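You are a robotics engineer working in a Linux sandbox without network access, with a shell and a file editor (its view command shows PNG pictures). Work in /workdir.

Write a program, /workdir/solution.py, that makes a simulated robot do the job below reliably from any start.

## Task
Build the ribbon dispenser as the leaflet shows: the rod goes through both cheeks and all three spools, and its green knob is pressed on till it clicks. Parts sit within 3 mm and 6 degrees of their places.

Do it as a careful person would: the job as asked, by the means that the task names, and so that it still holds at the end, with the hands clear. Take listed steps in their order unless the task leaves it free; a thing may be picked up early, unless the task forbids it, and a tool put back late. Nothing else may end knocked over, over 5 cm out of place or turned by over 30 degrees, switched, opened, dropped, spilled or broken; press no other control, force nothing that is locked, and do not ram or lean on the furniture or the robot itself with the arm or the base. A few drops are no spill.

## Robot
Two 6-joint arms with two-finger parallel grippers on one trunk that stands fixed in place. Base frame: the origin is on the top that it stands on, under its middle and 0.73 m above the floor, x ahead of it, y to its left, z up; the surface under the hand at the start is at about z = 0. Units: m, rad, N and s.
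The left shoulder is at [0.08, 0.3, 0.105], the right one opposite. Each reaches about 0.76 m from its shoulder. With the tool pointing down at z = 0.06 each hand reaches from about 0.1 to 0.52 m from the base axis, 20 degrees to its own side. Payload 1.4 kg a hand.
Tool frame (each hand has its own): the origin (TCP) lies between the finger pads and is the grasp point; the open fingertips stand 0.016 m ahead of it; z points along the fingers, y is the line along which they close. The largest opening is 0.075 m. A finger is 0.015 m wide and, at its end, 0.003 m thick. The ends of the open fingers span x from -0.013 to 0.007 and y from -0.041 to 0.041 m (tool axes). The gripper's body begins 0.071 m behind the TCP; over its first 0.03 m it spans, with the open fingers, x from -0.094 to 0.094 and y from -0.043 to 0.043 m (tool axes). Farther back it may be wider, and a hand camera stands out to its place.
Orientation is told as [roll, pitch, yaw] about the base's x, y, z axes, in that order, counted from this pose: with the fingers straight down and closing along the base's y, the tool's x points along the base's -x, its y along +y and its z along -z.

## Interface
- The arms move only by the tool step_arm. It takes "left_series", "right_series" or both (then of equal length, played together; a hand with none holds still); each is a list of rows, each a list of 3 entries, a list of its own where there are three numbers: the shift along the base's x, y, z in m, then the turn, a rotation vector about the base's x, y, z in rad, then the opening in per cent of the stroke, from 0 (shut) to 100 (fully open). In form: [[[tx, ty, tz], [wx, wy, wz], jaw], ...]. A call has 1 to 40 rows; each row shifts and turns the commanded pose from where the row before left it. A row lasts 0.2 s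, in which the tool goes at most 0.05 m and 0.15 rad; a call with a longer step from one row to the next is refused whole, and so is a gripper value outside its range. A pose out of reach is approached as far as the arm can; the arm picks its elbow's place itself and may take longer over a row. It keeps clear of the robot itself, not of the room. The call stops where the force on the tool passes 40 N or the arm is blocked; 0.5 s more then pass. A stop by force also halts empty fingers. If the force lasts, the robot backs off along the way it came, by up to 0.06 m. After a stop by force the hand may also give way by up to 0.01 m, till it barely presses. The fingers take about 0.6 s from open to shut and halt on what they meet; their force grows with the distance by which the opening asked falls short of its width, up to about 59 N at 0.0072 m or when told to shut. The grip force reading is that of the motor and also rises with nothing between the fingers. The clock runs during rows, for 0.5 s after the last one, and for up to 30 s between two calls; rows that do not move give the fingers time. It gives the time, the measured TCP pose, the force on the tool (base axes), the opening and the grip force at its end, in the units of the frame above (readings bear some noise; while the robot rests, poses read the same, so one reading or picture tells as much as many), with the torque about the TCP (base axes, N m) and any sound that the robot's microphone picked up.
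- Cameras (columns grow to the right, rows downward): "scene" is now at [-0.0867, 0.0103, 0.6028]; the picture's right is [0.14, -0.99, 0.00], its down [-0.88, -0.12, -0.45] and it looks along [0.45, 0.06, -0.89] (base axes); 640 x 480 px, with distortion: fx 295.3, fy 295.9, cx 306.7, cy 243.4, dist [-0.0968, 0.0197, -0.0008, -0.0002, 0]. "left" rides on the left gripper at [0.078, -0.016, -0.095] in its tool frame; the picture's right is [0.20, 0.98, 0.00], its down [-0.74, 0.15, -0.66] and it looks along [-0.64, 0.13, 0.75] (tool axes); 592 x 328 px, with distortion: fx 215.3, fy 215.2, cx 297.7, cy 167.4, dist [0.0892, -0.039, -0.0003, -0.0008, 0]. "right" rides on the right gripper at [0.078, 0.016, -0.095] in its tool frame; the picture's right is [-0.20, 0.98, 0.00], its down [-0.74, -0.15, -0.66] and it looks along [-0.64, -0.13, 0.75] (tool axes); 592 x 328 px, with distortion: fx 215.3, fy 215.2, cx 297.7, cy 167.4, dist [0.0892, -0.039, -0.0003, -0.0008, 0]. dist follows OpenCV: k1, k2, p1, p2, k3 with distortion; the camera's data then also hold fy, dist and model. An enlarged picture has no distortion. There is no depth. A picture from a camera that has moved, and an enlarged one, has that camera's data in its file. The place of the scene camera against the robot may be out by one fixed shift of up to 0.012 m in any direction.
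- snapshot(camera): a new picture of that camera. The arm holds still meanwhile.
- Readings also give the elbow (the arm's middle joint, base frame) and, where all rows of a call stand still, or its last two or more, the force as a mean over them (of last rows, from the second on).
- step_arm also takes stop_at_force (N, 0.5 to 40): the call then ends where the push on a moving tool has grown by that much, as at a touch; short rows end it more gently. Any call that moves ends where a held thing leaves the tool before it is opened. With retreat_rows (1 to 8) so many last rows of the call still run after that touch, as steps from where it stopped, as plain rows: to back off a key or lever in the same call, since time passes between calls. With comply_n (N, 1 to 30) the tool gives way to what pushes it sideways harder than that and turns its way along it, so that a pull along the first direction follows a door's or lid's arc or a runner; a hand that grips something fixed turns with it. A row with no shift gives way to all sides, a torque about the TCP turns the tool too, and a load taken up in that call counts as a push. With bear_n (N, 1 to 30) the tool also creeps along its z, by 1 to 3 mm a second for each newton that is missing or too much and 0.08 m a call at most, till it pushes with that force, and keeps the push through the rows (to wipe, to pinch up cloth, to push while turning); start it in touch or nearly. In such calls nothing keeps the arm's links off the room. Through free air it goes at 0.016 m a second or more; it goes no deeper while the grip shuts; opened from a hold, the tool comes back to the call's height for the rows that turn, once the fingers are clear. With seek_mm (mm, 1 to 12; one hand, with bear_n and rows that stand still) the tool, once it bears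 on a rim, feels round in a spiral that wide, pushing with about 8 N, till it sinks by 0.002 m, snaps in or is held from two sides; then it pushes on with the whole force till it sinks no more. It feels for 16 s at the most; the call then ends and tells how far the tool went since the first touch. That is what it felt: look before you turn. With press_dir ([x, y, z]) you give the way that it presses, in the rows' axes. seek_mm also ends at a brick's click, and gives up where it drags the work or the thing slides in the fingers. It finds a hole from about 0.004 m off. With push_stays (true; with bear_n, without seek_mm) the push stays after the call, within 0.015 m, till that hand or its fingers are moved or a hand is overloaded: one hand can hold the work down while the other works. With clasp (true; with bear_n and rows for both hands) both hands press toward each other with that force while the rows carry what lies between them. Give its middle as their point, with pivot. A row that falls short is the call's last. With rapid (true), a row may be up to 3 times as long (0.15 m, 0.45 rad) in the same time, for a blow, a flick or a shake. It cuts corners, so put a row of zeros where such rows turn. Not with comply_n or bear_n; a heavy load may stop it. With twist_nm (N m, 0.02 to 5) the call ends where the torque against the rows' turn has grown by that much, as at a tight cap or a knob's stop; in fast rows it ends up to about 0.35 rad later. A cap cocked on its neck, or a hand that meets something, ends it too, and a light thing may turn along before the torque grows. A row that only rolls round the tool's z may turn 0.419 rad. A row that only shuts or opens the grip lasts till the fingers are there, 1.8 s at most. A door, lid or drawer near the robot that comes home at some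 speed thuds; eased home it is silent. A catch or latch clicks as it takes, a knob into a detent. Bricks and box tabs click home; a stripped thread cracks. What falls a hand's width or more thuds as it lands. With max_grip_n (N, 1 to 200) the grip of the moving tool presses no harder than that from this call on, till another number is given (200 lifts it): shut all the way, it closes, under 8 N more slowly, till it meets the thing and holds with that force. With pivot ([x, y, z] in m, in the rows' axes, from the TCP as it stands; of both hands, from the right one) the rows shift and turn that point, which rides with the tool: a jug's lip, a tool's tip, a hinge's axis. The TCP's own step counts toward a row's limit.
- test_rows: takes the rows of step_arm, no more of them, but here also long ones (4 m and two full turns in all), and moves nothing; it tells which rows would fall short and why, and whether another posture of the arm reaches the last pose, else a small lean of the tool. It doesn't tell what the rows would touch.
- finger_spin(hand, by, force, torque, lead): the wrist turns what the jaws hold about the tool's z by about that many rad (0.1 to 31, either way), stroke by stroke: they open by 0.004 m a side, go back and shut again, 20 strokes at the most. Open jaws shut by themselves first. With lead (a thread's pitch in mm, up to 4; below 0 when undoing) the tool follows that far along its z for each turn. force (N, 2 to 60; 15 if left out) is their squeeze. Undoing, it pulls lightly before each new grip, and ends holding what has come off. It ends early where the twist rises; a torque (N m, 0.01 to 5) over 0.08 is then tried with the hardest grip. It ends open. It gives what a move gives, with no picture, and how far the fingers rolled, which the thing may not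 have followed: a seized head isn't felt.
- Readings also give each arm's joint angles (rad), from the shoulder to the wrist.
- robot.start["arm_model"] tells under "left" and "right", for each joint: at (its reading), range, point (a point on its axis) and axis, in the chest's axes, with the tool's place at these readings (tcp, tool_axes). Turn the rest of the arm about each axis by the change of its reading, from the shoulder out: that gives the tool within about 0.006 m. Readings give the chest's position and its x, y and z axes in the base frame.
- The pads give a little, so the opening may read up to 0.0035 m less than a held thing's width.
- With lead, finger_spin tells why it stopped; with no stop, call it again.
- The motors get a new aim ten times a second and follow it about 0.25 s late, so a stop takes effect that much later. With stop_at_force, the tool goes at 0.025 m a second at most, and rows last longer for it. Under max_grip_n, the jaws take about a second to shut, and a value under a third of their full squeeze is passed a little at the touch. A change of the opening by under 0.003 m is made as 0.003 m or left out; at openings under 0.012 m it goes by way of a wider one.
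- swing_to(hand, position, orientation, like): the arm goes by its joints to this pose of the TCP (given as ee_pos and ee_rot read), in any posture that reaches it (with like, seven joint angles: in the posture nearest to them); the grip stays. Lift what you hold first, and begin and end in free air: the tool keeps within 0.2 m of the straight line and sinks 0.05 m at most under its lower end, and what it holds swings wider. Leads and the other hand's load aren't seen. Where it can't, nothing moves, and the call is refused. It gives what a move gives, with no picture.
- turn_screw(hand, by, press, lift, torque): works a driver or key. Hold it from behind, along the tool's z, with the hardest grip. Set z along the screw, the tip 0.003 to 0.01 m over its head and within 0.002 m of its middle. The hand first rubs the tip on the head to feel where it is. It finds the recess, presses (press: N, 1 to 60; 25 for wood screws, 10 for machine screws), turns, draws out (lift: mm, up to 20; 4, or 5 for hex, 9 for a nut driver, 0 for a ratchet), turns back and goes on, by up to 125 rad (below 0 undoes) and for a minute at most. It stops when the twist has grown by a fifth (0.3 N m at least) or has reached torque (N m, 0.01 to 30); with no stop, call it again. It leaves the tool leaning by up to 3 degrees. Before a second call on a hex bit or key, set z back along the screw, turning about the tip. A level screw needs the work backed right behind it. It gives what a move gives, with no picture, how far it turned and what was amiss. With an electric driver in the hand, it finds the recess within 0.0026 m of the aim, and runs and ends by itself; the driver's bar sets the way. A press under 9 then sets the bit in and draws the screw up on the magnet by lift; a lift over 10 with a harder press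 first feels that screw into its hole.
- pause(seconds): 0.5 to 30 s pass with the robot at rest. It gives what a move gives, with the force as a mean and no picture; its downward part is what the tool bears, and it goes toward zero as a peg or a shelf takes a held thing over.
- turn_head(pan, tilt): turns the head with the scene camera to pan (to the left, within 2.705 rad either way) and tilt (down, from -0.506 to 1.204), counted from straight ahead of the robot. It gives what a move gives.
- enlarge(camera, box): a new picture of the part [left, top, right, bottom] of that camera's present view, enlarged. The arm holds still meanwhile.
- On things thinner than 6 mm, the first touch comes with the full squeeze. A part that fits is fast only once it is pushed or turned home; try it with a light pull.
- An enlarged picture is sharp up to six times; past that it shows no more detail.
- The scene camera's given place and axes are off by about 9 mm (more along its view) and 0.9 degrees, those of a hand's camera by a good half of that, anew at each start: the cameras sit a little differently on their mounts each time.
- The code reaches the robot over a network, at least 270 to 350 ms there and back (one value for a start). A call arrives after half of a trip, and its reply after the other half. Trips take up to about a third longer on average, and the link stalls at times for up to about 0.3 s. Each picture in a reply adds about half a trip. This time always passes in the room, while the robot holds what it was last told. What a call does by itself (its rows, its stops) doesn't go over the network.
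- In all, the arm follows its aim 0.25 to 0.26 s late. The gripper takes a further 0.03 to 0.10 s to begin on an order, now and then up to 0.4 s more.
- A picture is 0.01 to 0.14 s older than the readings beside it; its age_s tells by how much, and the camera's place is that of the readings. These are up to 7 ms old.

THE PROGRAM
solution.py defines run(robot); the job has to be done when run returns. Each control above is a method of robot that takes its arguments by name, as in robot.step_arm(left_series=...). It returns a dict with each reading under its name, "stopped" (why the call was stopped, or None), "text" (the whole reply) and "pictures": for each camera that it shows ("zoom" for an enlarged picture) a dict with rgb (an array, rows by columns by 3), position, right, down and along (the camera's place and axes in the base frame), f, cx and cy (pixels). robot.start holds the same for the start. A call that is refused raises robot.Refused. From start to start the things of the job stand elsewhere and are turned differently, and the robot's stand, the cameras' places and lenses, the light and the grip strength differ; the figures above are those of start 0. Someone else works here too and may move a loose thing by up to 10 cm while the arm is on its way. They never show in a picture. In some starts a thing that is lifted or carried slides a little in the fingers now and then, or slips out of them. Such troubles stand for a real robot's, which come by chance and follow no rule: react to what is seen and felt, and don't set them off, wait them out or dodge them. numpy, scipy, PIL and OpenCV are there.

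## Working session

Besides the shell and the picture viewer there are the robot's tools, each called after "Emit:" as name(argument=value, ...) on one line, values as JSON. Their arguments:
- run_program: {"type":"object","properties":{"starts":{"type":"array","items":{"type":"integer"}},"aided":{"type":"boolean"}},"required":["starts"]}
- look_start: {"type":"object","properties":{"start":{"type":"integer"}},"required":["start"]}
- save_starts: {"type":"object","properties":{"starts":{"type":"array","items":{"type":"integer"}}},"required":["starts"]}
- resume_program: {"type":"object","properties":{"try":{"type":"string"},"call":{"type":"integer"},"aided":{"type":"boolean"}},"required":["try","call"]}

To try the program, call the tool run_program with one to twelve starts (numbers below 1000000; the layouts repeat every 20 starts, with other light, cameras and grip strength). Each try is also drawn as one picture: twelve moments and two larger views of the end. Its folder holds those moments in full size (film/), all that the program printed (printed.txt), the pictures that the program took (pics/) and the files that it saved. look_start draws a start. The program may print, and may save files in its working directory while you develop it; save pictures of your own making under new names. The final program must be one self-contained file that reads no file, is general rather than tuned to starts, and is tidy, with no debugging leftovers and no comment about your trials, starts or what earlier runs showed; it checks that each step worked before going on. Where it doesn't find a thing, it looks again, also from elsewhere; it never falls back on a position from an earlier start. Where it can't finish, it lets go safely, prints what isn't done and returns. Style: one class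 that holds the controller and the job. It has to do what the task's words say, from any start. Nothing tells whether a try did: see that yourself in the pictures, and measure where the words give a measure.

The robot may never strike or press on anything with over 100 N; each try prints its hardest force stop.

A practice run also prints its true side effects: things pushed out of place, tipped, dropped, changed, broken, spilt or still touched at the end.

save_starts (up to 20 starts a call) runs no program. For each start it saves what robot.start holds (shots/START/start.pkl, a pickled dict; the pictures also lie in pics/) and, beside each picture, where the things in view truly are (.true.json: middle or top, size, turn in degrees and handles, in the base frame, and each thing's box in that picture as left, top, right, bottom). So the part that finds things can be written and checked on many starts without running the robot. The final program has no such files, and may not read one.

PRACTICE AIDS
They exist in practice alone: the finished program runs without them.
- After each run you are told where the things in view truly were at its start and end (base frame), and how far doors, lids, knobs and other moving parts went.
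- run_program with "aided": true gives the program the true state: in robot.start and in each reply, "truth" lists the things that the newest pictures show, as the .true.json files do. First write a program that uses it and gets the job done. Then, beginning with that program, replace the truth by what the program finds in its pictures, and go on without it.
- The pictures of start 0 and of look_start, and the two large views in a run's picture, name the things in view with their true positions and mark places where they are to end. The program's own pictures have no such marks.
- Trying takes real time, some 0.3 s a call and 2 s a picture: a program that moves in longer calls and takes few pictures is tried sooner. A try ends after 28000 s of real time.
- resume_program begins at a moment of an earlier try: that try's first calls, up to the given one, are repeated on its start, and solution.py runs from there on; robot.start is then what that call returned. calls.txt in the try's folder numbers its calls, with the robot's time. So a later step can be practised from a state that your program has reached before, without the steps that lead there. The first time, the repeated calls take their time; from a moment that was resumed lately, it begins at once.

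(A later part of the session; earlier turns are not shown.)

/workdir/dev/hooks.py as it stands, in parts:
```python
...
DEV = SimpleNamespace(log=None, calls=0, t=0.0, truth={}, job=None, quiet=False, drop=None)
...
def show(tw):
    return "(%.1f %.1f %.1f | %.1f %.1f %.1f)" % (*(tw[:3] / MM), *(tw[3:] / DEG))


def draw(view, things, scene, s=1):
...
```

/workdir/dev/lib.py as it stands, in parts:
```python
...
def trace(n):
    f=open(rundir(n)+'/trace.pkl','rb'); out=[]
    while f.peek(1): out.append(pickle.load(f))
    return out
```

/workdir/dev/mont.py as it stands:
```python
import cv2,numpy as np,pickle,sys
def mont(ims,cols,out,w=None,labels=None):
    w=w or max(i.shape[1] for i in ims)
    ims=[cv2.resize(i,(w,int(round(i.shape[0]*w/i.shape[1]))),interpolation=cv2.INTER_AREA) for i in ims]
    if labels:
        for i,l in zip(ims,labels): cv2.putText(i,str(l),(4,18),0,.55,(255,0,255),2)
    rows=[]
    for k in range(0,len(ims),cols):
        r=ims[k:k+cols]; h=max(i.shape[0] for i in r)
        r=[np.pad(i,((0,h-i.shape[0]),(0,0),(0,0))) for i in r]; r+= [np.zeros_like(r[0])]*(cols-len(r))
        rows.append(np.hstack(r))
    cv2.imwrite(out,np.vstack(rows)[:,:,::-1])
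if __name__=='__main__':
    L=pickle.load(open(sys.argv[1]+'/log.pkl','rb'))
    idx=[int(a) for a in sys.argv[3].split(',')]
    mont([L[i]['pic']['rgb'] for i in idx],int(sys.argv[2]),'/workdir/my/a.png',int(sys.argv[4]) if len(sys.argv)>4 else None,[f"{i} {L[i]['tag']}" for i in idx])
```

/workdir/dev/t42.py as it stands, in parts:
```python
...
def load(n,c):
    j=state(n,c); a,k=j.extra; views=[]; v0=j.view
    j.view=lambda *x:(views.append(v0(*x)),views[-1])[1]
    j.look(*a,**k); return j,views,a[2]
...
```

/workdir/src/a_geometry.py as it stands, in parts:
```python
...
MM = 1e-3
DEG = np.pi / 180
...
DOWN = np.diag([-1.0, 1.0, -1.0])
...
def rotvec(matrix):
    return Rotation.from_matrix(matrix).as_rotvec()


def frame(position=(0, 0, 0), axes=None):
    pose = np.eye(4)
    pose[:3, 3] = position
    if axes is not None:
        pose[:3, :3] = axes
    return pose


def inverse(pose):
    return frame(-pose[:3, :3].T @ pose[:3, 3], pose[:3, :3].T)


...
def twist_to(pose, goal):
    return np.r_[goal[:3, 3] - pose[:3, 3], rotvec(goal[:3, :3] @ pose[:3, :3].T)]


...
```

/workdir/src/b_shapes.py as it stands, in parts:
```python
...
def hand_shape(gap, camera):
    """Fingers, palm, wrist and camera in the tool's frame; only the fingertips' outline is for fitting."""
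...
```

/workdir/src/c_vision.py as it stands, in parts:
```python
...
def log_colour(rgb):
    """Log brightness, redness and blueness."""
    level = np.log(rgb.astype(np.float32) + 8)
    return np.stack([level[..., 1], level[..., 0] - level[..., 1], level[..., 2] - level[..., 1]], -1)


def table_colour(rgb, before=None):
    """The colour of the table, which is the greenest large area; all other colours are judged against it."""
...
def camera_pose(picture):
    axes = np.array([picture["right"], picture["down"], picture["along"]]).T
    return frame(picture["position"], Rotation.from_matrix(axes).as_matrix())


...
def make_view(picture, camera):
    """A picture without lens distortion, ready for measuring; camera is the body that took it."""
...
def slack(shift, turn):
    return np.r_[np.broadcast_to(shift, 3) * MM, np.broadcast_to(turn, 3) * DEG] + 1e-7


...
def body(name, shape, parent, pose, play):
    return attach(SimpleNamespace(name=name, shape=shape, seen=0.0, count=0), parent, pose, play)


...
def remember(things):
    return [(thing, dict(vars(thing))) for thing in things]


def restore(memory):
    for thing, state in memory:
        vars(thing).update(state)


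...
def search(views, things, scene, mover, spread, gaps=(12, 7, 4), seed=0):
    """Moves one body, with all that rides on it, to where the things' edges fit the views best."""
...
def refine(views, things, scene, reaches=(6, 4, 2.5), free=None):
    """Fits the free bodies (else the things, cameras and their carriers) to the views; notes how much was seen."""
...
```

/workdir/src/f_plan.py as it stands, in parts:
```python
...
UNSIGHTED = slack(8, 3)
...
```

```bash
cd /workdir && for s in 244 250; do echo == $s; cut -c1-260 runs/047_start$s/log.txt | grep -v "^.*try "; done; grep -n "\"base\"" src/f_plan.py; diff <(cat bak/src_run045/*.py) <(cat src/*.py) | head -150
```

```text
== 244
[2 4]   step 10  l [208.9 412.  129.8] F[0.5 0.4 1.6] g74.9/0 r [ 208.6 -408.9  130. ] F[1.6 0.4 1.4] g74.9/0 
[7 4] CAM left [ 74.97 -14.76 -95.39] [-34.19 -28.    74.58] 0.34210526315789475
[7 4] CAM right [ 71.04  18.15 -87.3 ] [-29.58 -36.14  96.77] 0.8215116914127294
[15 4]   fit s9,s11,s13,s15 base:97(-1.1 0.5 -0.5 y-0.1) rod rest:-(-0.3 -0.5 -0.1 y0.3) rod:-(-0.5 0.3 -0.3) knob:-(-1.2 -0.1 0.1) rack:98(-1.4 -0.3 -0.6 y0.4) c1:92(-0.8 0.6 -0.0 y0.6) c2:-(-1.5 -0.1 -0.0 y0.5) spool rest:98 red:84(-1.3 -0.2 -0.4) yellow:68(
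[17 4] base [ 0.26 -0.01  0.92] [ 0.22  0.02 -1.57] left 1.1486272516661287 [0.22 0.02 0.03]
[18 23]   step 19  l [257.4  -5.5  90.5] F[0.7 0.1 1.7] g74.9/0 
[19 25]   step 6  l [257.4  -4.9  87.1] F[ 0.   0.6 -0.2] g74.9/0 
[19 25]    sag (-0.1 -0.5 0.1 | -0.1 -0.0 0.1) miss (-0.2 -0.8 0.1 | -0.2 -0.0 0.1)
[21 25]    lock base [310, 310]
[21 25]    lock left hand [301, 301, 148]
[21 25]   fit s20,l21 base:90,97(-1.3 0.4 -0.4 y-0.0)
[21 25]    hand left (6.3 7.3 -15.2 | 0.4 0.1 0.1) error (6.3 7.3 -15.2 | 0.4 0.1 0.1) [0.878, 0.304, 1.625, 1.208, 1.569, 1.801] 8.0
[22 30]   step 8  l [252.4 -11.9  55.1] F[-0.2 -0.6  0.5] g74.9/0 
[23 30]    lock left hand [316, 315]
[23 30]   fit l23 base:96(-2.0 0.3 -0.5 y-0.1)
[23 30]    hand left (1.0 0.1 -0.3 | 0.2 0.2 0.1) error (6.6 8.3 -15.4 | 0.6 0.3 0.2) [0.901, 0.33, 1.719, 1.082, 1.569, 1.824] 3.6
[24 33]   step 6  l [249.6 -11.7  51.2] F[0.3 0.9 0.7] g74.9/0 
[24 33]    grasp base (-0.7 1.0 -1.1 | 0.1 0.1 0.0) 0.0
[25 35]   step 1 {'max_grip_n': 40} l [251.2 -13.2  51.4] F[-0.2 -0.2  0.5] g39.5/39 
[25 35] TROUBLE RuntimeError('the fingers missed the base') 
== 250
[2 4]   step 9  l [212.3 412.1 131.4] F[2.3 0.6 1.1] g75.0/0 r [ 209.1 -408.6  131.7] F[1.4 0.4 0.9] g75.0/0 
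[7 4] CAM left [ 74.78 -17.22 -96.29] [-34.3  -28.01  74.74] 0.3199226044715622
[7 4] CAM right [ 77.78  14.89 -98.62] [-29.59 -36.32  96.95] 0.8503876819945219
[15 4]   fit s9,s11,s13,s15 base:-(-1.3 -0.1 -0.4 y0.3) rod rest:-(-1.0 -0.0 0.0 y0.3) rod:-(0.2 -0.1 -0.4) knob:-(-0.7 0.3 0.3) rack:100(-1.2 0.7 -0.5 y-0.4) c1:-(-1.3 -0.1 -0.1 y-0.5) c2:88(-0.8 0.3 -0.1 y-0.6) spool rest:82(-0.8 0.4 -0.0 y-0.3) red:82(-1.2 
[17 4] base [ 0.18 -0.06  0.72] [ 0.21  0.01 -1.57] left 1.1449968684470049 [0.21 0.01 0.03]
[18 21]   step 19  l [188.2 -56.6  88.7] F[ 0.5 -1.1  0.9] g75.0/0 
[19 23]   step 6  l [187.  -55.9  86.9] F[ 0.   2.  -0.3] g75.0/0 
[19 23]    sag (0.7 0.7 -0.1 | 0.0 0.0 0.1) miss (1.1 1.1 -0.2 | 0.0 0.0 0.1)
[21 23]    lock base [279, 278]
[21 23]    lock left hand [230, 229, 80]
[21 23]   fit s20,l21 base:89,71(-1.4 -0.1 -0.4 y0.3)
[21 23]    hand left (1.7 -9.2 -10.9 | -2.2 -5.6 -5.0) error (1.7 -9.2 -10.9 | -2.2 -5.6 -5.0) [1.117, 0.36, 1.55, 1.232, 1.571, 1.84] 8.0
[22 27]   step 8  l [184.4 -49.2  52.2] F[ 0.2 -1.8  0.7] g75.0/0 
[23 27]    lock left hand [209, 203, 199, 197, 194, 194, 190]
[23 27]   fit l23 base:69(-0.6 0.1 -0.5 y0.3)
[23 27]    hand left (-1.3 -0.4 -1.0 | 0.1 -0.2 -0.0) error (0.2 -8.4 -13.4 | -2.2 -5.8 -5.3) [1.086, 0.405, 1.637, 1.169, 1.503, 1.894] 3.9
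[24 32]   step 6  l [184.3 -49.4  51.3] F[-0.8  1.  -1.7] g75.0/0 
[24 32]    grasp base (-2.2 -0.7 0.7 | -0.1 -0.0 -0.3) 0.0
[25 34]   step 1 {'max_grip_n': 40} l [186.  -50.2  51.6] F[-0.1  1.5 -0.2] g39.4/40 
[25 34] TROUBLE RuntimeError('the fingers missed the base') 
66:    if name == "base":
99:    if name == "base":
150:                 for along, own, other in ((yaws, np.array(BOARDS["base"]) * MM, half),
151:                                           (yaw, half, np.array(BOARDS["base"]) * MM)) for k in (0, 1)]
0a1,6
> """Builds the ribbon dispenser: two cheeks and three spools into the base, the rod through them, the knob on its tip.
> 
> The arms' readings are too coarse for the fits of these parts. So shapes of the parts are fitted to the edges in the
> pictures, which gives the poses of the parts, of each hand and of what it holds, and every move goes by those poses.
> """
> 
99,101c105,107
<     body = SimpleNamespace(planes=planes, colour=colour, corners=corners, middle=middle,
<                            radius=np.linalg.norm(corners - middle, axis=1).max())
<     return SimpleNamespace(solids=[body], edges=np.vstack(edges))
---
>     piece = SimpleNamespace(planes=planes, colour=colour, corners=corners, middle=middle,
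>                             radius=np.linalg.norm(corners - middle, axis=1).max())
>     return SimpleNamespace(solids=[piece], edges=np.vstack(edges))
152c158,159
<     return [prism([(side * y, bottom + z) for y, z in outline], 0, -half_length, half_length, "wood") for side in (1, -1)]
---
>     return [prism([(side * y, bottom + z) for y, z in outline], 0, -half_length, half_length, "wood")
>             for side in (1, -1)]
430,432c437,439
<     shows = (sides != COLOURS.index("black")).any(0)
<     return SimpleNamespace(points=points[shows], pixels=pixels[shows], normal=normal[shows], owner=owner[shows],
<                            across=across[shows], sides=sides.T[shows], shading=(upward[1] - upward[0])[shows])
---
>     keep = (sides != COLOURS.index("black")).any(0)
>     return SimpleNamespace(points=points[keep], pixels=pixels[keep], normal=normal[keep], owner=owner[keep],
>                            across=across[keep], sides=sides.T[keep], shading=(upward[1] - upward[0])[keep])
577,578c584,585
<         stray = np.abs(twist_to(frame(), inverse(mover.expected) @ mover.local) / mover.slack)[mover.slack > MM].max(initial=0)
<         merit = sum(thing.count for thing in things) / (1 + 0.3 * ramp(stray, 1.5, 3.5))
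---
>         stray = np.abs(twist_to(frame(), inverse(mover.expected) @ mover.local) / mover.slack)[mover.slack > MM]
>         merit = sum(thing.count for thing in things) / (1 + 0.3 * ramp(stray.max(initial=0), 1.5, 3.5))
640c647,648
<     return [frame([*(MAP_LOW + CELL * np.array(cell)), 0], rot(Z * yaws[which[cell]])) for cell in peaks(best, 0.08, 12, 5)]
---
>     return [frame([*(MAP_LOW + CELL * np.array(cell)), 0], rot(Z * yaws[which[cell]]))
>             for cell in peaks(best, 0.08, 12, 5)]
650c658
<     """Things that are no part of the job, as heights on the table's grid: the wider they are, the higher they may be."""
---
>     """Things that are no part of the job, as heights on the table's grid: the wider, the higher they may be."""
672c680,681
<     heat = cv2.GaussianBlur(fresh, (0, 0), size * MM / 3 / CELL) / (1 + np.square((cells - last)[..., :2] / 0.15).sum(-1))
---
>     heat = cv2.GaussianBlur(fresh, (0, 0), size * MM / 3 / CELL)
>     heat = heat / (1 + np.square((cells - last)[..., :2] / 0.15).sum(-1))
736c745
<     poses = []
---
>     poses, apart = [], 0.12 if long else 0.4
740c749
<         if all(np.linalg.norm(twist_to(pose, other) * np.repeat([20, 1], 3)) > (0.12 if long else 0.4) for other in poses):
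---
>         if all(np.linalg.norm(twist_to(pose, other) * np.repeat([20, 1], 3)) > apart for other in poses):
908c917
< MOST_STEPS, MOST_SETBACKS = 30, 14
---
> MOST_STEPS, MOST_SETBACKS, MOST_REPEATS = 30, 14, 5
913c922,924
< LOOKOUTS = ((40, 0.17, -55, 1), (-15, 0.18, -15, 1), (-50, 0.17, 45, 2), (-65, 0.19, -65, 1), (-35, 0.3, -35, 2))
---
> # For a search: the arm's swing to its own side, its reach, the hand's yaw, and whether the scene camera looks too.
> LOOKOUTS = ((40, 0.17, -55, False), (-15, 0.18, -15, False), (-50, 0.17, 45, True), (-65, 0.19, -65, False),
>             (-35, 0.3, -35, True))
975c986,987
<          for pad, cost in ((10, 0), (12.5, 0.7)) for grip in family(yaws, tilts, (0, 0, 0), (0, 0, pad), width, False, cost)]
---
>          for pad, cost in ((10, 0), (12.5, 0.7))
>          for grip in family(yaws, tilts, (0, 0, 0), (0, 0, pad), width, False, cost)]
1062a1075,1077
> SETBACKS = (RuntimeError, ValueError, IndexError, cv2.error)     # a step failed, or a picture gave nothing to fit
> 
> 
1076,1077c1091,1093
<             hand.errors, hand.sighted, hand.opening, hand.load, hand.grip = np.zeros(9), frame(), STROKE, None, None
<             hand.command, hand.sag, hand.push, hand.side = hand.local, np.zeros(6), np.zeros(3), np.sign(hand.local[1, 3])
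---
>             hand.side, hand.errors, hand.sighted = np.sign(hand.local[1, 3]), np.zeros(9), frame()
>             hand.command, hand.opening, hand.sag, hand.push = hand.local, STROKE, np.zeros(6), np.zeros(3)
>             hand.load = hand.grip = hand.source = hand.roll = None
1159c1175,1176
<             self.reading = self.robot.step_arm(**{key: rows[first:first + 40] for key, rows in series.items()}, **options)
---
>             portion = {key: rows[first:first + 40] for key, rows in series.items()}
>             self.reading = self.robot.step_arm(**portion, **options)
1182c1199
<         """Whether the arm would meet the robot itself on its way to this pose, or to one a little nearer to its body."""
---
>         """Whether the arm would meet the robot's body on its way to this pose, or to one a little nearer to it."""
1195,1196c1212,1213
<             side = self.hands[hand].side
<             goal = frame(self.hands[hand].arm.points[0] * [1, 1, 0] + [0.15, 0.11 * side, 0.13], tool_axes(10 * side, 0))
---
>             side, shoulder = self.hands[hand].side, self.hands[hand].arm.points[0]
>             goal = frame(shoulder * [1, 1, 0] + [0.15, 0.11 * side, 0.13], tool_axes(10 * side, 0))
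1278c1295
<         others = [where(other)[:3, 3] for other in self.things.values() if other.name in BOARDS and other is not board]
---
>         others = [where(other) for other in self.things.values() if other.name in BOARDS and other is not board]
1281c1298
<             if max(fit[0] for fit in fits) < 0.6 and all(np.linalg.norm(guess[:3, 3] - other) > 0.05 for other in others):
---
>             if max(fit[0] for fit in fits) < 0.6 and all(distance(guess, other) > 0.05 for other in others):
1284c1301,1302
<                 fits.append((self.fit_board(board, guess, (0, 90 if board.name == "rack" else 180), view), view, remember(family)))
---
>                 share = self.fit_board(board, guess, (0, 90 if board.name == "rack" else 180), view)
>                 fits.append((share, view, remember(family)))
1362c1380
<         """Tries a part in a seat, or shifted along it; gives the fit's quality and what the part then is attached by."""
---
>         """Tries a part in a seat, or shifted along it; gives the fit's quality and how to attach the part."""
1365,1367c1383,1386
<         lock_on([view], [part], scene, part, [play * [stretch, 1, 1, 1, 1, 1] for stretch in (2, 4, 4)] + [3 * play] * 2)
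<         free = clearance(corners(part), [other for other in self.family(holder) if other.name in SPOOLS and other is not part])
<         quality = fit_quality(view, part, scene) * (free > -3 * MM or part.name == "rod")
---
>         spreads = [play * [stretch, 1, 1, 1, 1, 1] for stretch in (2, 4, 4)] + [3 * play] * 2
>         lock_on([view], [part], scene, part, spreads)
>         spools = [other for other in self.family(holder) if other.name in SPOOLS and other is not part]
>         quality = fit_quality(view, part, scene) * (clearance(corners(part), spools) > -3 * MM or part.name == "rod")
1382c1401,1402
<         fits = [self.fit_seated(part, camera, *seat) for seat in seats if shows(whole, (where(seat[0]) @ seat[1])[:3, 3])]
---
>         fits = [self.fit_seated(part, camera, holder, place, play) for holder, place, play in seats
>                 if shows(whole, (where(holder) @ place)[:3, 3])]
1404c1424
<             for swing, reach, yaw, cameras in LOOKOUTS:
---
>             for swing, reach, yaw, from_above in LOOKOUTS:
1407c1427,1429
<                 yield from (name, "scene")[:cameras]
---
>                 yield name
>                 if from_above:
>                     yield "scene"
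1427,1428c1449,1450
<         roots, shares = [thing for thing in self.things.values() if thing.parent is None and thing.name not in self.lost], {}
<         for root in roots:
---
>         shares = {}
>         for root in [thing for thing in self.things.values() if thing.parent is None and thing.name not in self.lost]:
1458c1480,1481
<         lean, tilt = np.arcsin(np.abs(tools[:, 2, 1]).clip(0, 1)) / DEG, np.arctan2(-tools[:, 2, 0], -tools[:, 2, 2]) / DEG
---
>         lean = np.arcsin(np.abs(tools[:, 2, 1]).clip(0, 1)) / DEG
>         tilt = np.arctan2(-tools[:, 2, 0], -tools[:, 2, 2]) / DEG
1464a1488
```

```bash
cd /workdir && grep -n "def search" -A42 src/c_vision.py; grep -n "def refine" -A62 src/c_vision.py; grep -n "def lock_on" -A28 src/c_vision.py; grep -n "def hand_shape" -B3 -A25 src/b_shapes.py; cat dev/lib.py | head -40
```

```text
223:def search(views, things, scene, mover, spread, gaps=(12, 7, 4), seed=0):
224-    """Moves one body, with all that rides on it, to where the things' edges fit the views best."""
225-    random, start, pose = np.random.default_rng(seed), mover.local, where(mover)
226-    riding, size = rides_on(views[0].camera, mover), 40 + 35 * int((spread > 1e-4).sum())
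227-    twists = random.normal(size=(size, 6)) * spread * np.linspace(0, 1.5, size)[:, None] ** 0.5
228-    for gap in gaps:
229-        before, after = (pose, where(mover)) if riding else (where(mover), pose)
230-        outlines = [weighted(visible_edges(view, things, scene, gap, 130 + 500 // len(things), 0.25)) for view in views]
231-        score, trial = np.full(size, -np.inf), twists
232-        for _ in range(8):
233-            shifts, turns = trial[:, None, :3], rot(trial[:, 3:])
234-            new = -0.002 * np.square(trial / spread).sum(1)
235-            for view, edges in zip(views, outlines):
236-                points = apply(inverse(before), edges.points)
237-                moved = (points - shifts) @ turns if riding else points @ turns.transpose(0, 2, 1) + shifts
238-                new += edge_score(view, project(view, apply(after, moved)), edges, 1 + gap / 16)
239-            twists, score = np.where((new > score)[:, None], trial, twists), np.maximum(new, score)
240-            leaders = twists[np.argsort(-score)[random.integers(size // 6, size=size)]]
241-            trial = twists + random.uniform(0.2, 0.9, (size, 1)) * (leaders - twists) + \
242-                random.uniform(0.05, 0.7, (size, 1)) * (random.permutation(twists) - random.permutation(twists))
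243-        best = twists[score.argmax()]
244-        mover.local = start @ frame(best[:3], rot(best[3:]))
245-
246-
247-def sample(image, spots):
248-    spots = spots.astype(np.float32)
249-    return cv2.remap(image, spots[..., 0], spots[..., 1], cv2.INTER_LINEAR, borderMode=cv2.BORDER_REPLICATE)
250-
251-
252-def find_edges(view, edges, reach):
253-    """Looks across each edge point for the real edge: its offset in pixels and how clear it is."""
254-    if not len(edges.points):
255-        return np.zeros((2, 0))
256-    steps = np.arange(-reach - 3, reach + 3.1, 0.5)
257-    line = edges.pixels[:, None] + steps[:, None] * edges.normal[:, None]
258-    along = edges.normal[:, None, ::-1] * [1, -1]
259-    rgb = sum(sample(view.smooth, line + shift * along) for shift in (-3, -1.5, 0, 1.5, 3)) / 5
260-    tone = log_colour(rgb) - view.table
261-    like, rows = likeness(tone, rgb), np.arange(len(rgb))
262-    fit = like[rows, :-12, edges.sides[:, 0]] * like[rows, 12:, edges.sides[:, 1]]
263-    level = (rgb[:, 2:-10] + rgb[:, 10:-2]) / 2 + 8
264-    slope = (rgb[:, 8:-4] - rgb[:, 4:-8]) / level
265-    slope = np.stack([slope[..., 1], slope[..., 0] - slope[..., 1], slope[..., 2] - slope[..., 1]], -1)
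283:def refine(views, things, scene, reaches=(6, 4, 2.5), free=None):
284-    """Fits the free bodies (else the things, cameras and their carriers) to the views; notes how much was seen."""
285-    free = free or [link for end in things + [view.camera for view in views] for link in lineage(end)]
286-    bodies = {b.name: b for b in free}
287-    slot = {name: slice(6 * i, 6 * i + 6) for i, name in enumerate(bodies)}
288-    spread = np.concatenate([b.slack for b in bodies.values()])
289-    for reach in reaches:
290-        measures = []
291-        for index, view in enumerate(views):
292-            eye, axes = where(view.camera)[:3, 3], where(view.camera)[:3, :3]
293-            edges = visible_edges(view, things, scene, 3)
294-            local = (edges.points - eye) @ axes
295-            pull = edges.normal * view.focal / local[:, 2:]
296-            pull = np.c_[pull, -(pull * local[:, :2]).sum(1) / local[:, 2]] @ axes.T
297-            row = np.zeros((len(local), len(spread)))
298-            for name, b in bodies.items():
299-                sign = np.array([float(rides_on(thing, b)) - rides_on(view.camera, b) for thing in things])
300-                own = sign[edges.owner, None] * pull @ where(b)[:3, :3]
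301-                row[:, slot[name]] = np.c_[own, np.cross(apply(inverse(where(b)), edges.points), own)]
302-            measures.append((row * spread, *find_edges(view, edges, reach), edges.owner, np.full(len(row), index)))
303-        rows, offsets, weights, owners, sources = (np.concatenate(column) for column in zip(*measures))
304-        drift = np.concatenate([twist_to(frame(), inverse(b.expected) @ b.local) for b in bodies.values()]) / spread
305-        step = np.zeros(len(spread))
306-        for scale in np.linspace(reach / 2, max(0.7, reach / 5), 6):
307-            weight = 0.3 * weights / (1 + ((offsets - rows @ step) / scale) ** 2) ** 2
308-            firmness = rows.T @ (rows * weight[:, None]) + np.eye(len(spread))
309-            step = np.linalg.solve(firmness, rows.T @ (weight * offsets) - drift)
310-        for name, b in bodies.items():
311-            twist = (step * spread)[slot[name]]
312-            b.local = b.local @ frame(twist[:3], rot(twist[3:]))
313-    found = edges_met(offsets - rows @ step, weights)
314-    for owner, thing in enumerate(things):
315-        parts = [found[(owners == owner) & (sources == index)] for index in range(len(views))]
316-        thing.count = found[owners == owner].sum()
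317-        thing.seen = thing.count / max((owners == owner).sum(), 10)
318-        thing.seen_by = {view.camera.name: (part.sum(), len(part)) for view, part in zip(views, parts)}
319-
320-
321-def share_seen(*things, camera=None):
322-    """How much the last fit found of what should have shown of these things; what is all but hidden passes."""
323-    counts = [pair for thing in things for name, pair in thing.seen_by.items() if camera in (None, name)]
324-    found, due = np.sum(counts, 0)
325-    return (found + 8) / max(due, 1)
326-
327-
328-def lock_on(views, things, scene, mover, spreads, places=()):
329-    """Fits one body to the views from where it is, after searches and from other places, till a fit is sure."""
330-    free = [mover] + [thing for thing in things if thing.parent is not None and thing is not mover]
331-    start, fits = remember([mover, *things]), []
332-    tries = [(spread, where(mover)) for spread in (None, *spreads)] + [(None, place) for place in places]
333-    for seed, (spread, place) in enumerate(tries):
334-        restore(start)
335-        mover.local = inverse(where(mover.parent)) @ place
336-        if spread is not None:
337-            search(views, things, scene, mover, spread, seed=seed)
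338-        refine(views, things, scene, free=free)
339-        stray = np.abs(twist_to(frame(), inverse(mover.expected) @ mover.local) / mover.slack)[mover.slack > MM]
340-        merit = sum(thing.count for thing in things) / (1 + 0.3 * ramp(stray.max(initial=0), 1.5, 3.5))
341-        fits.append((merit, max(thing.seen for thing in things), remember([mover, *things])))
342-        fits.sort(key=lambda fit: -fit[0])
343-        if seed and fits[0][1] > 0.7 and (seed > 1 or fits[1][0] > 0.95 * fits[0][0]):
344-            break
345-    note("   lock", mover.name, [int(fit[0]) for fit in fits])
328:def lock_on(views, things, scene, mover, spreads, places=()):
329-    """Fits one body to the views from where it is, after searches and from other places, till a fit is sure."""
330-    free = [mover] + [thing for thing in things if thing.parent is not None and thing is not mover]
331-    start, fits = remember([mover, *things]), []
332-    tries = [(spread, where(mover)) for spread in (None, *spreads)] + [(None, place) for place in places]
333-    for seed, (spread, place) in enumerate(tries):
334-        restore(start)
335-        mover.local = inverse(where(mover.parent)) @ place
336-        if spread is not None:
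337-            search(views, things, scene, mover, spread, seed=seed)
338-        refine(views, things, scene, free=free)
339-        stray = np.abs(twist_to(frame(), inverse(mover.expected) @ mover.local) / mover.slack)[mover.slack > MM]
340-        merit = sum(thing.count for thing in things) / (1 + 0.3 * ramp(stray.max(initial=0), 1.5, 3.5))
341-        fits.append((merit, max(thing.seen for thing in things), remember([mover, *things])))
342-        fits.sort(key=lambda fit: -fit[0])
343-        if seed and fits[0][1] > 0.7 and (seed > 1 or fits[1][0] > 0.95 * fits[0][0]):
344-            break
345-    note("   lock", mover.name, [int(fit[0]) for fit in fits])
346-    restore(fits[0][2])
66-    return union(prism(rectangle(100, 45), 2, 0, 5, "wood"), *blocks)
67-
68-
69:def hand_shape(gap, camera):
70-    """Fingers, palm, wrist and camera in the tool's frame; only the fingertips' outline is for fitting."""
71-    sections = ((16, -2.9, 7.7, 2.0), (10, -8.8, 8.7, 2.9), (-5, -20.8, 8.4, 5.2), (-28, -36.2, 9.5, 12.3),
72-                (-58, -60, 10, 24.4))
73-    cube = apply(camera, [(x * MM, y * MM, z * MM) for x, y in rectangle(13, 13) for z in (-26, -1)]) / MM
74-    stalk = [end + [0, y, z] for y, z in rectangle(6, 6) for end in (cube.mean(0), np.array([-44, 0, -120]))]
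75-    parts = [prism(rectangle(47, max(gap / 2 / MM + 25, 43), -37), 2, -85, -58, "black", False),
76-             prism(rectangle(30, 30, -44), 2, -200, -85, "black", False),
77-             solid(cube, "black", False), solid(stalk, "black", False)]
78-    for side in (1, -1):
79-        for pair in zip(sections, sections[1:]):
80-            piece = solid([(x, side * (gap / 2 / MM + y), z)
81-                           for z, low, high, thick in pair for x in (low, high) for y in (0, thick)], "black")
82-            lengthwise = (np.abs(piece.edges[:, 5]) > 0.1) | (piece.edges[:, 2] > 15.9 * MM)
83-            piece.edges = piece.edges[lengthwise & (piece.edges[:, 2] > -28 * MM)]
84-            parts.append(piece)
85-    return union(*parts)
86-
87-
88-def stand_shape(shoulders):
89-    """The plates under the two arms, of which only the inner ends are for fitting, and the pole of the head."""
90-    outline = mirrored([(36, 94), (30, 100), (36, -94), (30, -100)])
91-    plates = union(*[prism(point[:2] / MM + outline, 2, 0, 2, "grey") for point in shoulders])
92-    plates.edges = plates.edges[np.abs(plates.edges[:, 1]) < abs(shoulders[0][1]) - 0.07]
93-    foot = [(y, z) for _, y, z in ring(0, 53, 16)]
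94-    pole = [(x, y, z) for back, z in ((0, 45), (-80, 450)) for x, y in rectangle(20, 20, back)]
import pickle,sys,time,glob,json,os
sys.path.insert(0,'/workdir/dev')
exec(compile(''.join(open(f).read() for f in sorted(glob.glob('/workdir/src/*.py')))+open('/workdir/dev/hooks.py').read(),'all','exec'))
from mont import mont
from picmap import rundir,picfile
def pic(n,call):
    f=picfile(n,call)
    return dict(json.load(open(f[:-3]+'json')),rgb=cv2.imread(f)[:,:,::-1].copy(),call=call)
class Replay:
    def __init__(s,n,call): s.n,s.call=n,call
    def enlarge(s,camera,box=None):
        s.call+=1; p=pic(s.n,s.call-1); return dict(pictures={'zoom':p,camera:p})
    snapshot=enlarge
def state(n,call,kind='look'): return load_state(f'{rundir(n)}/state/{kind}{call:03d}.pkl',Replay(n,call+(kind=='')))
def trace(n):
    f=open(rundir(n)+'/trace.pkl','rb'); out=[]
    while f.peek(1): out.append(pickle.load(f))
    return out
```

```bash
cd /workdir && sed -n 1,140p src/c_vision.py
```

```text
# ---------------------------------------------------------------- pictures

COLOURS = ["other", "wood", "white", "grey", "black", "red", "yellow", "blue", "green", "table"]


def ramp(value, none, full):
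    return np.clip((value - none) / (full - none), 0, 1)


def log_colour(rgb):
    """Log brightness, redness and blueness."""
    level = np.log(rgb.astype(np.float32) + 8)
    return np.stack([level[..., 1], level[..., 0] - level[..., 1], level[..., 2] - level[..., 1]], -1)


def table_colour(rgb, before=None):
    """The colour of the table, which is the greenest large area; all other colours are judged against it."""
    tone = log_colour(cv2.resize(rgb, None, fx=0.25, fy=0.25, interpolation=cv2.INTER_AREA)).reshape(-1, 3)
    lit = tone[tone[:, 0] > 4.0]
    if before is None:
        before = np.median(lit[np.argsort(lit[:, 1:].max(1))[:len(lit) // 5]], 0)
    table = lit[np.abs(lit[:, 1:] - before[1:]).max(1) < 0.09]
    return np.median(table, 0) if len(table) > 0.06 * len(tone) else before


def likeness(tone, rgb):
    """How well each pixel fits each of COLOURS, from 0 to 1. The glossy green knob looks dark under a hand."""
    light, red, blue = tone[..., 0], tone[..., 1], tone[..., 2]
    glare = np.maximum(ramp(rgb[..., 0], 246, 252), ramp(rgb[..., 1], 235, 248) * ramp(red, 0.05, 0.12))
    grey = ramp(red, -0.08, 0.02) * ramp(red, 0.45, 0.33) * ramp(blue, -0.15, -0.03) * ramp(blue, 0.5, 0.35)
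    black = grey * ramp(light, -0.35, -0.65)
    wood = ramp(red, 0.06, 0.2) * ramp(red, 1.1, 0.85) * np.maximum(ramp(blue, 0.12, 0.0), ramp(light, 0.1, 0.3))
    green = ramp(red + 0.6 * np.clip(blue, -0.4, 0), -0.1, -0.25) * ramp(blue, 0.25, 0.1)
    return np.stack([
        1 - 0.8 * np.maximum(black, 0.7 * wood),
        np.maximum(wood, glare),
        ramp(red, 0.0, 0.08) * ramp(red, 0.6, 0.4) * ramp(blue, -0.2, -0.08) * ramp(light, -1.1, -0.7),
        grey * ramp(light, 0.1, -0.1) * ramp(light, -1.2, -0.9),
        black,
        ramp(red, 0.55, 0.8) * ramp(blue, -0.3, -0.1),
        ramp(red, 0.0, 0.12) * ramp(red, 0.8, 0.6) * ramp(blue, -0.2, -0.45),
        ramp(blue, 0.22, 0.42) * ramp(red, 0.35, 0.2),
        np.maximum(green, 0.4 * ramp(light, -0.35, -0.65) * ramp(red, 0.45, 0.33)),
        ramp(np.abs(red), 0.16, 0.08) * ramp(np.abs(blue), 0.22, 0.12) * ramp(light, -1.2, -0.8)], -1)


def camera_pose(picture):
    axes = np.array([picture["right"], picture["down"], picture["along"]]).T
    return frame(picture["position"], Rotation.from_matrix(axes).as_matrix())


def lens_matrix(picture):
    return np.array([[picture["f"], 0, picture["cx"]], [0, picture.get("fy", picture["f"]), picture["cy"]], [0, 0, 1]])


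def make_view(picture, camera):
    """A picture without lens distortion, ready for measuring; camera is the body that took it."""
    rgb, lens = np.ascontiguousarray(picture["rgb"]), lens_matrix(picture)
    if picture.get("dist") is not None:
        rgb = cv2.undistort(rgb, lens, np.array(picture["dist"], float))
    return SimpleNamespace(rgb=rgb, smooth=cv2.GaussianBlur(rgb.astype(np.float32), (0, 0), 0.6), layers={},
                           table=table_colour(rgb, camera.table), camera=camera, size=np.array(rgb.shape[1::-1]),
                           focal=np.diag(lens)[:2].copy(), centre=lens[:2, 2])


def layer(view, blur):
    """Tone (3 channels) and colour likeness of the smoothed picture."""
    if blur not in view.layers:
        smooth = cv2.GaussianBlur(view.rgb.astype(np.float32), (0, 0), blur)
        tone = (log_colour(smooth) - view.table).astype(np.float32)
        view.layers[blur] = tone, likeness(tone, smooth).astype(np.float32)
    return view.layers[blur]


def project(view, points):
    local = apply(inverse(where(view.camera)), points)
    return local[..., :2] / np.maximum(local[..., 2:], 1e-3) * view.focal + view.centre


def shows(view, point):
    pixel = project(view, point)
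    return apply(inverse(where(view.camera)), point)[2] > 0.05 and (pixel > 0).all() and (pixel < view.size).all()


def rays(view, pixels):
    flat = (np.asarray(pixels, float) - view.centre) / view.focal
    return unit(np.concatenate([flat, np.ones(flat.shape[:-1] + (1,))], -1)) @ where(view.camera)[:3, :3].T


def zoom_box(camera, points, margin):
    """The part of a camera's picture that holds these points with a margin round them."""
    size = np.array(camera.picture["rgb"].shape[1::-1])
    local = apply(inverse(where(camera)), points)
    local = np.vstack([local + margin * np.array([a, a, 0]) for a in (1, -1)])
    flat = np.clip(local[:, :2] / np.maximum(local[:, 2:], 0.02), -1.4, 1.4)
    pixels = cv2.projectPoints(np.c_[flat, np.ones(len(flat))], np.zeros(3), np.zeros(3), lens_matrix(camera.picture),
                               np.array(camera.picture["dist"], float))[0].reshape(-1, 2).clip(0, size)
    half = size * np.clip((np.ptp(pixels, axis=0) / size).max(), 1 / 6, 1) / 2
    middle = np.clip((pixels.min(0) + pixels.max(0)) / 2, half, size - half)
    return np.rint(np.r_[middle - half, middle + half]).astype(int).tolist()


# ---------------------------------------------------------------- fitting shapes to pictures
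# A body (part, hand or camera) rides on a parent or stands in the world. Its slack says how far it may be from
# where it is expected, along and about its own axes.

def slack(shift, turn):
    return np.r_[np.broadcast_to(shift, 3) * MM, np.broadcast_to(turn, 3) * DEG] + 1e-7


def attach(thing, parent, pose, play):
    thing.parent, thing.slack = parent, play
    thing.local = thing.expected = pose if parent is None else inverse(where(parent)) @ pose
    return thing


def body(name, shape, parent, pose, play):
    return attach(SimpleNamespace(name=name, shape=shape, seen=0.0, count=0), parent, pose, play)


def where(thing):
    return np.eye(4) if thing is None else where(thing.parent) @ thing.local


def lineage(thing):
    return [] if thing is None else [thing] + lineage(thing.parent)


def rides_on(thing, carrier):
    return any(link is carrier for link in lineage(thing))


def remember(things):
    return [(thing, dict(vars(thing))) for thing in things]


def restore(memory):
    for thing, state in memory:
```

```bash
cd /workdir/dev && cat picmap.py; cat > cal_make.py <<'E'
from lib import *
import re
cases={}
for d in sorted(glob.glob('/workdir/runs/*')):
    m=re.search(r'(\d+)_start(\d+)$',d)
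    if not m or not os.path.exists(d+'/calls.txt'): continue
    calls=[l.split()[-1] for l in open(d+'/calls.txt')][:7]
    if calls!=['turn_head','step_arm','snapshot','enlarge','enlarge','enlarge','enlarge'] or not os.path.exists(d+'/pics/007_zoom.png'): continue
    if os.path.exists(d+'/trace.pkl') or int(m[2]) not in cases: cases[int(m[2])]=d
print(len(cases))
def P(f): return dict(json.load(open(f+'.json')),rgb=cv2.imread(f+'.png')[:,:,::-1].copy())
out=[]; nominal={}
for s,d in cases.items():
    r=None
    if os.path.exists(d+'/trace.pkl'):
        f=open(d+'/trace.pkl','rb'); pickle.load(f); r=pickle.load(f)[3]
    for h,n in (('left',6),('right',7)):
        p=P(f'{d}/pics/{n:03d}_zoom')
        if r:
            pose=frame(r[h+'_ee_pos'],Rotation.from_euler('xyz',r[h+'_ee_rot']).as_matrix()@DOWN); gap=r[h+'_finger_gap']
            nominal[h]=inverse(pose)@camera_pose(p)
            if s%20==4: print(s,h,nominal[h][:3,3]/MM,rotvec(nominal[h][:3,:3])/DEG)
        else: pose=None; gap=0.075
        out.append(dict(s=s,h=h,d=d,n=n,pose=pose,gap=gap))
for c in out:
    if c['pose'] is None: c['pose']=camera_pose(P(f"{c['d']}/pics/{c['n']:03d}_zoom"))@inverse(nominal[c['h']])
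pickle.dump(out,open('/workdir/my/cal.pkl','wb'))
E
python3 cal_make.py
```

```text
import glob
def rundir(n): a=str(n).split('.'); return glob.glob(f'/workdir/runs/{int(a[0]):03d}_start'+(a[1] if a[1:] else '*'))[0]
def picfile(n,call):
    d=rundir(n)
    calls=[int(l.split()[0]) for l in open(d+'/calls.txt') if l.split()[0].isdigit() and l.split()[3] in('enlarge','snapshot')]
    files=sorted((f for f in glob.glob(d+'/pics/*.png') if '/000_' not in f),key=lambda f:int(f.split('/')[-1].split('_')[0]))
    return files[calls.index(max(c for c in calls if c<=call))-len(calls)]
135
44 left [ 78.01 -16.92 -94.  ] [-34.29 -27.91  74.71]
44 right [ 80.13  15.9  -95.43] [-29.4  -36.27  96.81]
64 left [ 78.32 -16.91 -93.73] [-34.45 -27.95  74.75]
64 right [ 79.99  15.96 -95.84] [-29.56 -36.33  96.85]
84 left [ 78.21 -16.9  -93.92] [-34.39 -27.94  74.7 ]
84 right [ 79.96  15.79 -96.04] [-29.43 -36.26  96.79]
144 left [ 78.27 -17.06 -93.94] [-34.53 -27.91  74.78]
144 right [ 79.78  15.96 -95.85] [-29.52 -36.34  96.92]
164 left [ 78.39 -16.67 -93.9 ] [-34.31 -28.    74.52]
164 right [ 79.67  15.96 -95.9 ] [-29.52 -36.29  96.74]
184 left [ 78.54 -16.68 -94.05] [-34.34 -27.9   74.82]
184 right [ 80.33  15.75 -95.87] [-29.49 -36.24  96.88]
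204 left [ 78.29 -16.82 -93.81] [-34.54 -27.92  74.8 ]
204 right [ 79.96  15.71 -96.03] [-29.56 -36.18  96.84]
244 left [ 78.52 -16.66 -94.19] [-34.39 -28.04  74.47]
244 right [ 79.75  15.47 -95.93] [-29.44 -36.25  96.76]
```

```bash
cd /workdir/dev && cat > cal_run.py <<'E'
from lib import *
from multiprocessing import Pool
DEV.log=open('/dev/null','w')
cases=pickle.load(open('/workdir/my/cal.pkl','rb'))
def P(f): return dict(json.load(open(f+'.json')),rgb=cv2.imread(f+'.png')[:,:,::-1].copy())
def setup(c):
    p=P(f"{c['d']}/pics/{c['n']:03d}_zoom")
    hand=body('hand',None,None,c['pose'],UNSIGHTED)
    cam=body(c['h'],None,hand,camera_pose(p),slack(4,0.3))
    cam.picture=P(f"{c['d']}/pics/000_{c['h']}"); cam.table=table_colour(cam.picture['rgb'])
    hand.shape=hand_shape(c['gap'],cam.local)
    return hand,cam,[make_view(p,cam)]
def one(c):
    hand,cam,views=setup(c); keep=remember([hand,cam]); res=[]
    for seed,sp in enumerate((4,4,8,8,12)):
        restore(keep)
        search(views,[hand],[hand],cam,slack(sp,0.3),seed=seed); refine(views,[hand],[hand])
        res.append((hand.seen,hand.count,twist_to(frame(),inverse(cam.expected)@cam.local)))
    return res
if __name__=='__main__':
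    t=time.time()
    with Pool(2) as p: R=p.map(one,cases)
    pickle.dump(R,open('/workdir/my/calres.pkl','wb'))
    print(time.time()-t)
    B=np.array([max(r,key=lambda x:x[0])[2] for r in R]); print('std',show(B.std(0)),'mean',show(B.mean(0)),'max',show(abs(B).max(0)))
    print('best shares',np.sort([max(x[0] for x in r) for r in R])[:20], np.median([max(x[0] for x in r) for r in R]))
    for c,r in zip(cases,R):
        b=max(r,key=lambda x:x[0])
        if r[0][0]<b[0]-0.04 or b[0]<0.7: print(c['s'],c['h'],np.array([x[0] for x in r]),show(r[0][2]),show(b[2]))
E
OMP_NUM_THREADS=1 OPENBLAS_NUM_THREADS=1 python3 cal_run.py
```

```text
77.31439781188965
std (3.1 2.9 6.0 | 0.0 0.1 0.2) mean (0.8 -0.3 1.1 | -0.0 0.0 0.0) max (10.0 10.0 18.2 | 0.1 0.2 0.3)
best shares [0.16 0.41 0.5  0.55 0.57 0.57 0.59 0.6  0.62 0.62 0.62 0.62 0.63 0.63 0.63 0.64 0.65 0.66 0.66 0.66] 0.79032274193288
12 left [0.62 0.6  0.62 0.61 0.62] (-6.7 0.9 4.1 | 0.0 -0.1 -0.2) (-6.7 0.9 4.2 | 0.0 -0.1 -0.2)
13 right [0.41 0.41 0.4  0.4  0.41] (2.8 1.0 5.5 | 0.0 0.0 -0.0) (2.8 1.0 5.5 | 0.0 0.0 -0.0)
32 right [0.61 0.61 0.61 0.6  0.62] (-1.8 1.5 3.8 | 0.0 0.0 0.2) (-1.8 1.5 3.8 | 0.0 0.0 0.2)
20 left [0.66 0.66 0.66 0.66 0.66] (2.9 -1.1 -7.0 | 0.0 -0.0 -0.2) (2.9 -1.1 -7.0 | 0.0 -0.0 -0.2)
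22 right [0.64 0.64 0.64 0.64 0.64] (5.9 -1.3 8.7 | 0.0 0.1 0.2) (5.9 -1.3 8.7 | 0.0 0.1 0.2)
42 left [0.59 0.58 0.58 0.6  0.58] (0.7 6.8 -1.3 | -0.1 -0.0 -0.2) (0.7 6.8 -1.3 | -0.1 -0.0 -0.2)
42 right [0.67 0.67 0.67 0.67 0.67] (3.6 -10.0 3.1 | 0.1 0.1 0.0) (3.6 -10.0 3.1 | 0.1 0.1 0.0)
50 left [0.67 0.67 0.67 0.67 0.67] (3.4 -0.6 8.6 | 0.0 0.0 -0.2) (3.3 -0.6 8.6 | 0.0 0.0 -0.2)
57 right [0.65 0.64 0.64 0.65 0.64] (1.6 -0.7 1.8 | 0.0 0.1 0.2) (1.6 -0.7 1.8 | 0.0 0.1 0.2)
69 left [0.69 0.69 0.69 0.69 0.69] (-0.1 2.2 1.1 | -0.0 -0.0 -0.2) (-0.1 2.2 1.1 | -0.0 -0.0 -0.2)
75 right [0.62 0.62 0.62 0.62 0.62] (6.1 -0.5 1.9 | -0.0 0.1 0.2) (6.1 -0.5 1.9 | -0.0 0.1 0.2)
78 left [0.67 0.73 0.73 0.72 0.69] (1.7 -4.7 -17.1 | 0.0 0.1 0.1) (1.6 -4.7 -16.9 | 0.0 0.1 0.1)
80 right [0.65 0.66 0.65 0.66 0.66] (6.9 -2.6 9.3 | 0.0 0.2 0.2) (6.9 -2.6 9.3 | 0.0 0.2 0.2)
94 left [0.62 0.62 0.62 0.61 0.61] (-7.0 1.7 7.4 | 0.0 -0.2 -0.3) (-7.0 1.7 7.4 | 0.0 -0.2 -0.3)
94 right [0.69 0.69 0.69 0.69 0.69] (-2.8 -2.0 4.9 | 0.0 0.0 0.2) (-2.8 -2.0 5.0 | 0.0 0.0 0.2)
100 left [0.71 0.71 0.71 0.75 0.77] (1.4 -0.8 -11.2 | -0.0 -0.0 -0.3) (1.4 -0.8 -11.2 | -0.0 -0.0 -0.3)
101 left [0.68 0.68 0.68 0.68 0.68] (-4.3 2.1 -12.7 | -0.1 -0.0 0.0) (-4.3 2.1 -12.7 | -0.1 -0.0 0.0)
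109 right [0.62 0.63 0.63 0.63 0.63] (2.8 -0.9 10.1 | 0.1 0.1 0.3) (2.8 -0.9 10.1 | 0.1 0.1 0.3)
110 left [0.57 0.57 0.56 0.56 0.57] (-2.8 0.7 -8.5 | -0.0 -0.1 -0.1) (-2.8 0.6 -8.4 | -0.0 -0.1 -0.1)
119 right [0.55 0.54 0.55 0.54 0.55] (1.9 -0.9 7.0 | 0.0 0.1 0.2) (1.9 -0.9 7.1 | 0.0 0.1 0.2)
125 right [0.67 0.67 0.67 0.68 0.67] (1.0 -3.4 11.7 | 0.0 0.1 0.3) (1.0 -3.4 11.7 | 0.0 0.1 0.3)
126 left [0.68 0.68 0.68 0.68 0.68] (4.8 2.2 4.4 | -0.0 -0.0 -0.3) (4.8 2.2 4.4 | -0.0 -0.0 -0.3)
127 left [0.63 0.63 0.63 0.63 0.63] (0.6 0.2 0.8 | -0.0 -0.1 -0.2) (0.6 0.2 0.8 | -0.0 -0.1 -0.2)
129 left [0.68 0.68 0.69 0.68 0.69] (-2.4 0.8 0.4 | -0.0 -0.1 -0.1) (-2.4 0.8 0.4 | -0.0 -0.1 -0.1)
129 right [0.68 0.69 0.68 0.67 0.67] (-2.7 0.8 12.2 | 0.0 0.0 0.2) (-2.7 0.8 12.2 | 0.0 0.0 0.2)
142 left [0.68 0.68 0.68 0.68 0.68] (-1.8 3.6 7.1 | -0.1 -0.1 -0.3) (-1.8 3.6 7.1 | -0.1 -0.1 -0.3)
142 right [0.68 0.68 0.68 0.69 0.69] (2.8 -1.9 1.8 | -0.0 0.1 0.2) (2.8 -1.9 1.8 | -0.0 0.1 0.2)
163 right [0.59 0.59 0.59 0.59 0.59] (-1.4 0.0 -3.5 | -0.0 -0.0 0.1) (-1.4 0.0 -3.5 | -0.0 -0.0 0.1)
166 left [0.   0.   0.   0.   0.16] (0.1 0.0 0.0 | -0.0 0.0 0.0) (-1.6 -5.5 -0.9 | 0.1 -0.0 0.0)
189 left [0.68 0.69 0.69 0.69 0.69] (-1.5 1.4 -10.3 | -0.0 -0.0 -0.1) (-1.5 1.4 -10.2 | -0.0 -0.0 -0.1)
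201 right [0.68 0.68 0.68 0.68 0.67] (3.0 -1.1 -5.1 | -0.0 0.1 0.2) (3.0 -1.1 -5.1 | -0.0 0.1 0.2)
240 left [0.65 0.66 0.65 0.65 0.65] (-1.4 4.2 2.3 | -0.0 -0.1 -0.2) (-1.4 4.2 2.3 | -0.0 -0.1 -0.2)
241 left [0.57 0.57 0.57 0.57 0.57] (-2.2 -2.0 9.7 | 0.1 -0.1 -0.0) (-2.2 -2.0 9.7 | 0.1 -0.1 -0.0)
244 left [0.34 0.75 0.74 0.76 0.76] (1.0 3.4 1.1 | -0.0 -0.0 -0.1) (-3.3 0.8 16.9 | -0.0 -0.1 -0.1)
247 left [0.63 0.63 0.63 0.63 0.63] (-0.8 6.2 2.7 | -0.0 -0.1 -0.3) (-0.8 6.2 2.7 | -0.0 -0.1 -0.3)
248 right [0.49 0.49 0.49 0.49 0.5 ] (-2.6 0.8 1.6 | 0.0 -0.0 0.1) (-2.6 0.9 1.6 | 0.0 -0.0 0.1)
250 left [0.68 0.69 0.69 0.68 0.69] (-4.2 2.7 13.8 | -0.0 -0.1 -0.2) (-4.2 2.7 13.8 | -0.0 -0.1 -0.2)
251 right [0.68 0.68 0.68 0.68 0.68] (5.8 2.8 -4.2 | -0.1 0.1 0.2) (5.8 2.8 -4.2 | -0.1 0.1 0.2)
```

```bash
cd /workdir/dev && cat > cal_v.py <<'E'
from cal_run import *
ims=[]
for s,h in ((166,'left'),(13,'right'),(248,'right'),(119,'right'),(241,'left'),(244,'left')):
    c=next(c for c in cases if c['s']==s and c['h']==h)
    hand,cam,views=setup(c)
    search(views,[hand],[hand],cam,slack(8,0.3),seed=1); refine(views,[hand],[hand])
    v=views[0]
    print(s,h,c['d'],hand.seen,cam.table,v.table,log_colour(v.smooth[300:301,60:61])-v.table,log_colour(v.smooth[300:301,520:521])-v.table)
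    ims.append(draw(v,[hand],[hand]))
    if s==166: ims.append(cam.picture['rgb'])
ims.append(ims[0]*0)
cv2.imwrite('/workdir/my/a.png',np.vstack([np.hstack(ims[i:i+2]) for i in range(0,8,2)])[:,:,::-1])
E
python3 cal_v.py
```

```text
166 left /workdir/runs/040_start166 0.0 [ 5.12 -0.18 -0.25] [ 5.37 -0.16 -0.23] [[[-0.89  0.19  0.16]]] [[[-0.71  0.21  0.14]]]
13 right /workdir/runs/007_start13 0.4115906501775503 [ 5.26 -0.2  -0.24] [ 5.55 -0.15 -0.2 ] [[[-1.34  0.17 -0.03]]] [[[-0.8   0.19  0.07]]]
248 right /workdir/runs/046_start248 0.4874525928713372 [ 5.29 -0.13 -0.3 ] [ 5.56 -0.09 -0.24] [[[-1.03  0.18  0.08]]] [[[-0.95  0.08  0.09]]]
119 right /workdir/runs/035_start119 0.5435502463384206 [ 5.08 -0.18 -0.28] [ 5.37 -0.18 -0.26] [[[-1.23  0.21  0.03]]] [[[-0.65  0.22  0.17]]]
241 left /workdir/runs/046_start241 0.5744142645863392 [ 4.89 -0.21 -0.17] [ 5.33 -0.17 -0.14] [[[-1.13  0.24 -0.  ]]] [[[-1.24  0.18  0.02]]]
244 left /workdir/runs/047_start244 0.7410653816492384 [ 5.17 -0.21 -0.2 ] [ 5.45 -0.18 -0.19] [[[-0.99  0.21  0.05]]] [[[-1.02  0.16  0.06]]]
```

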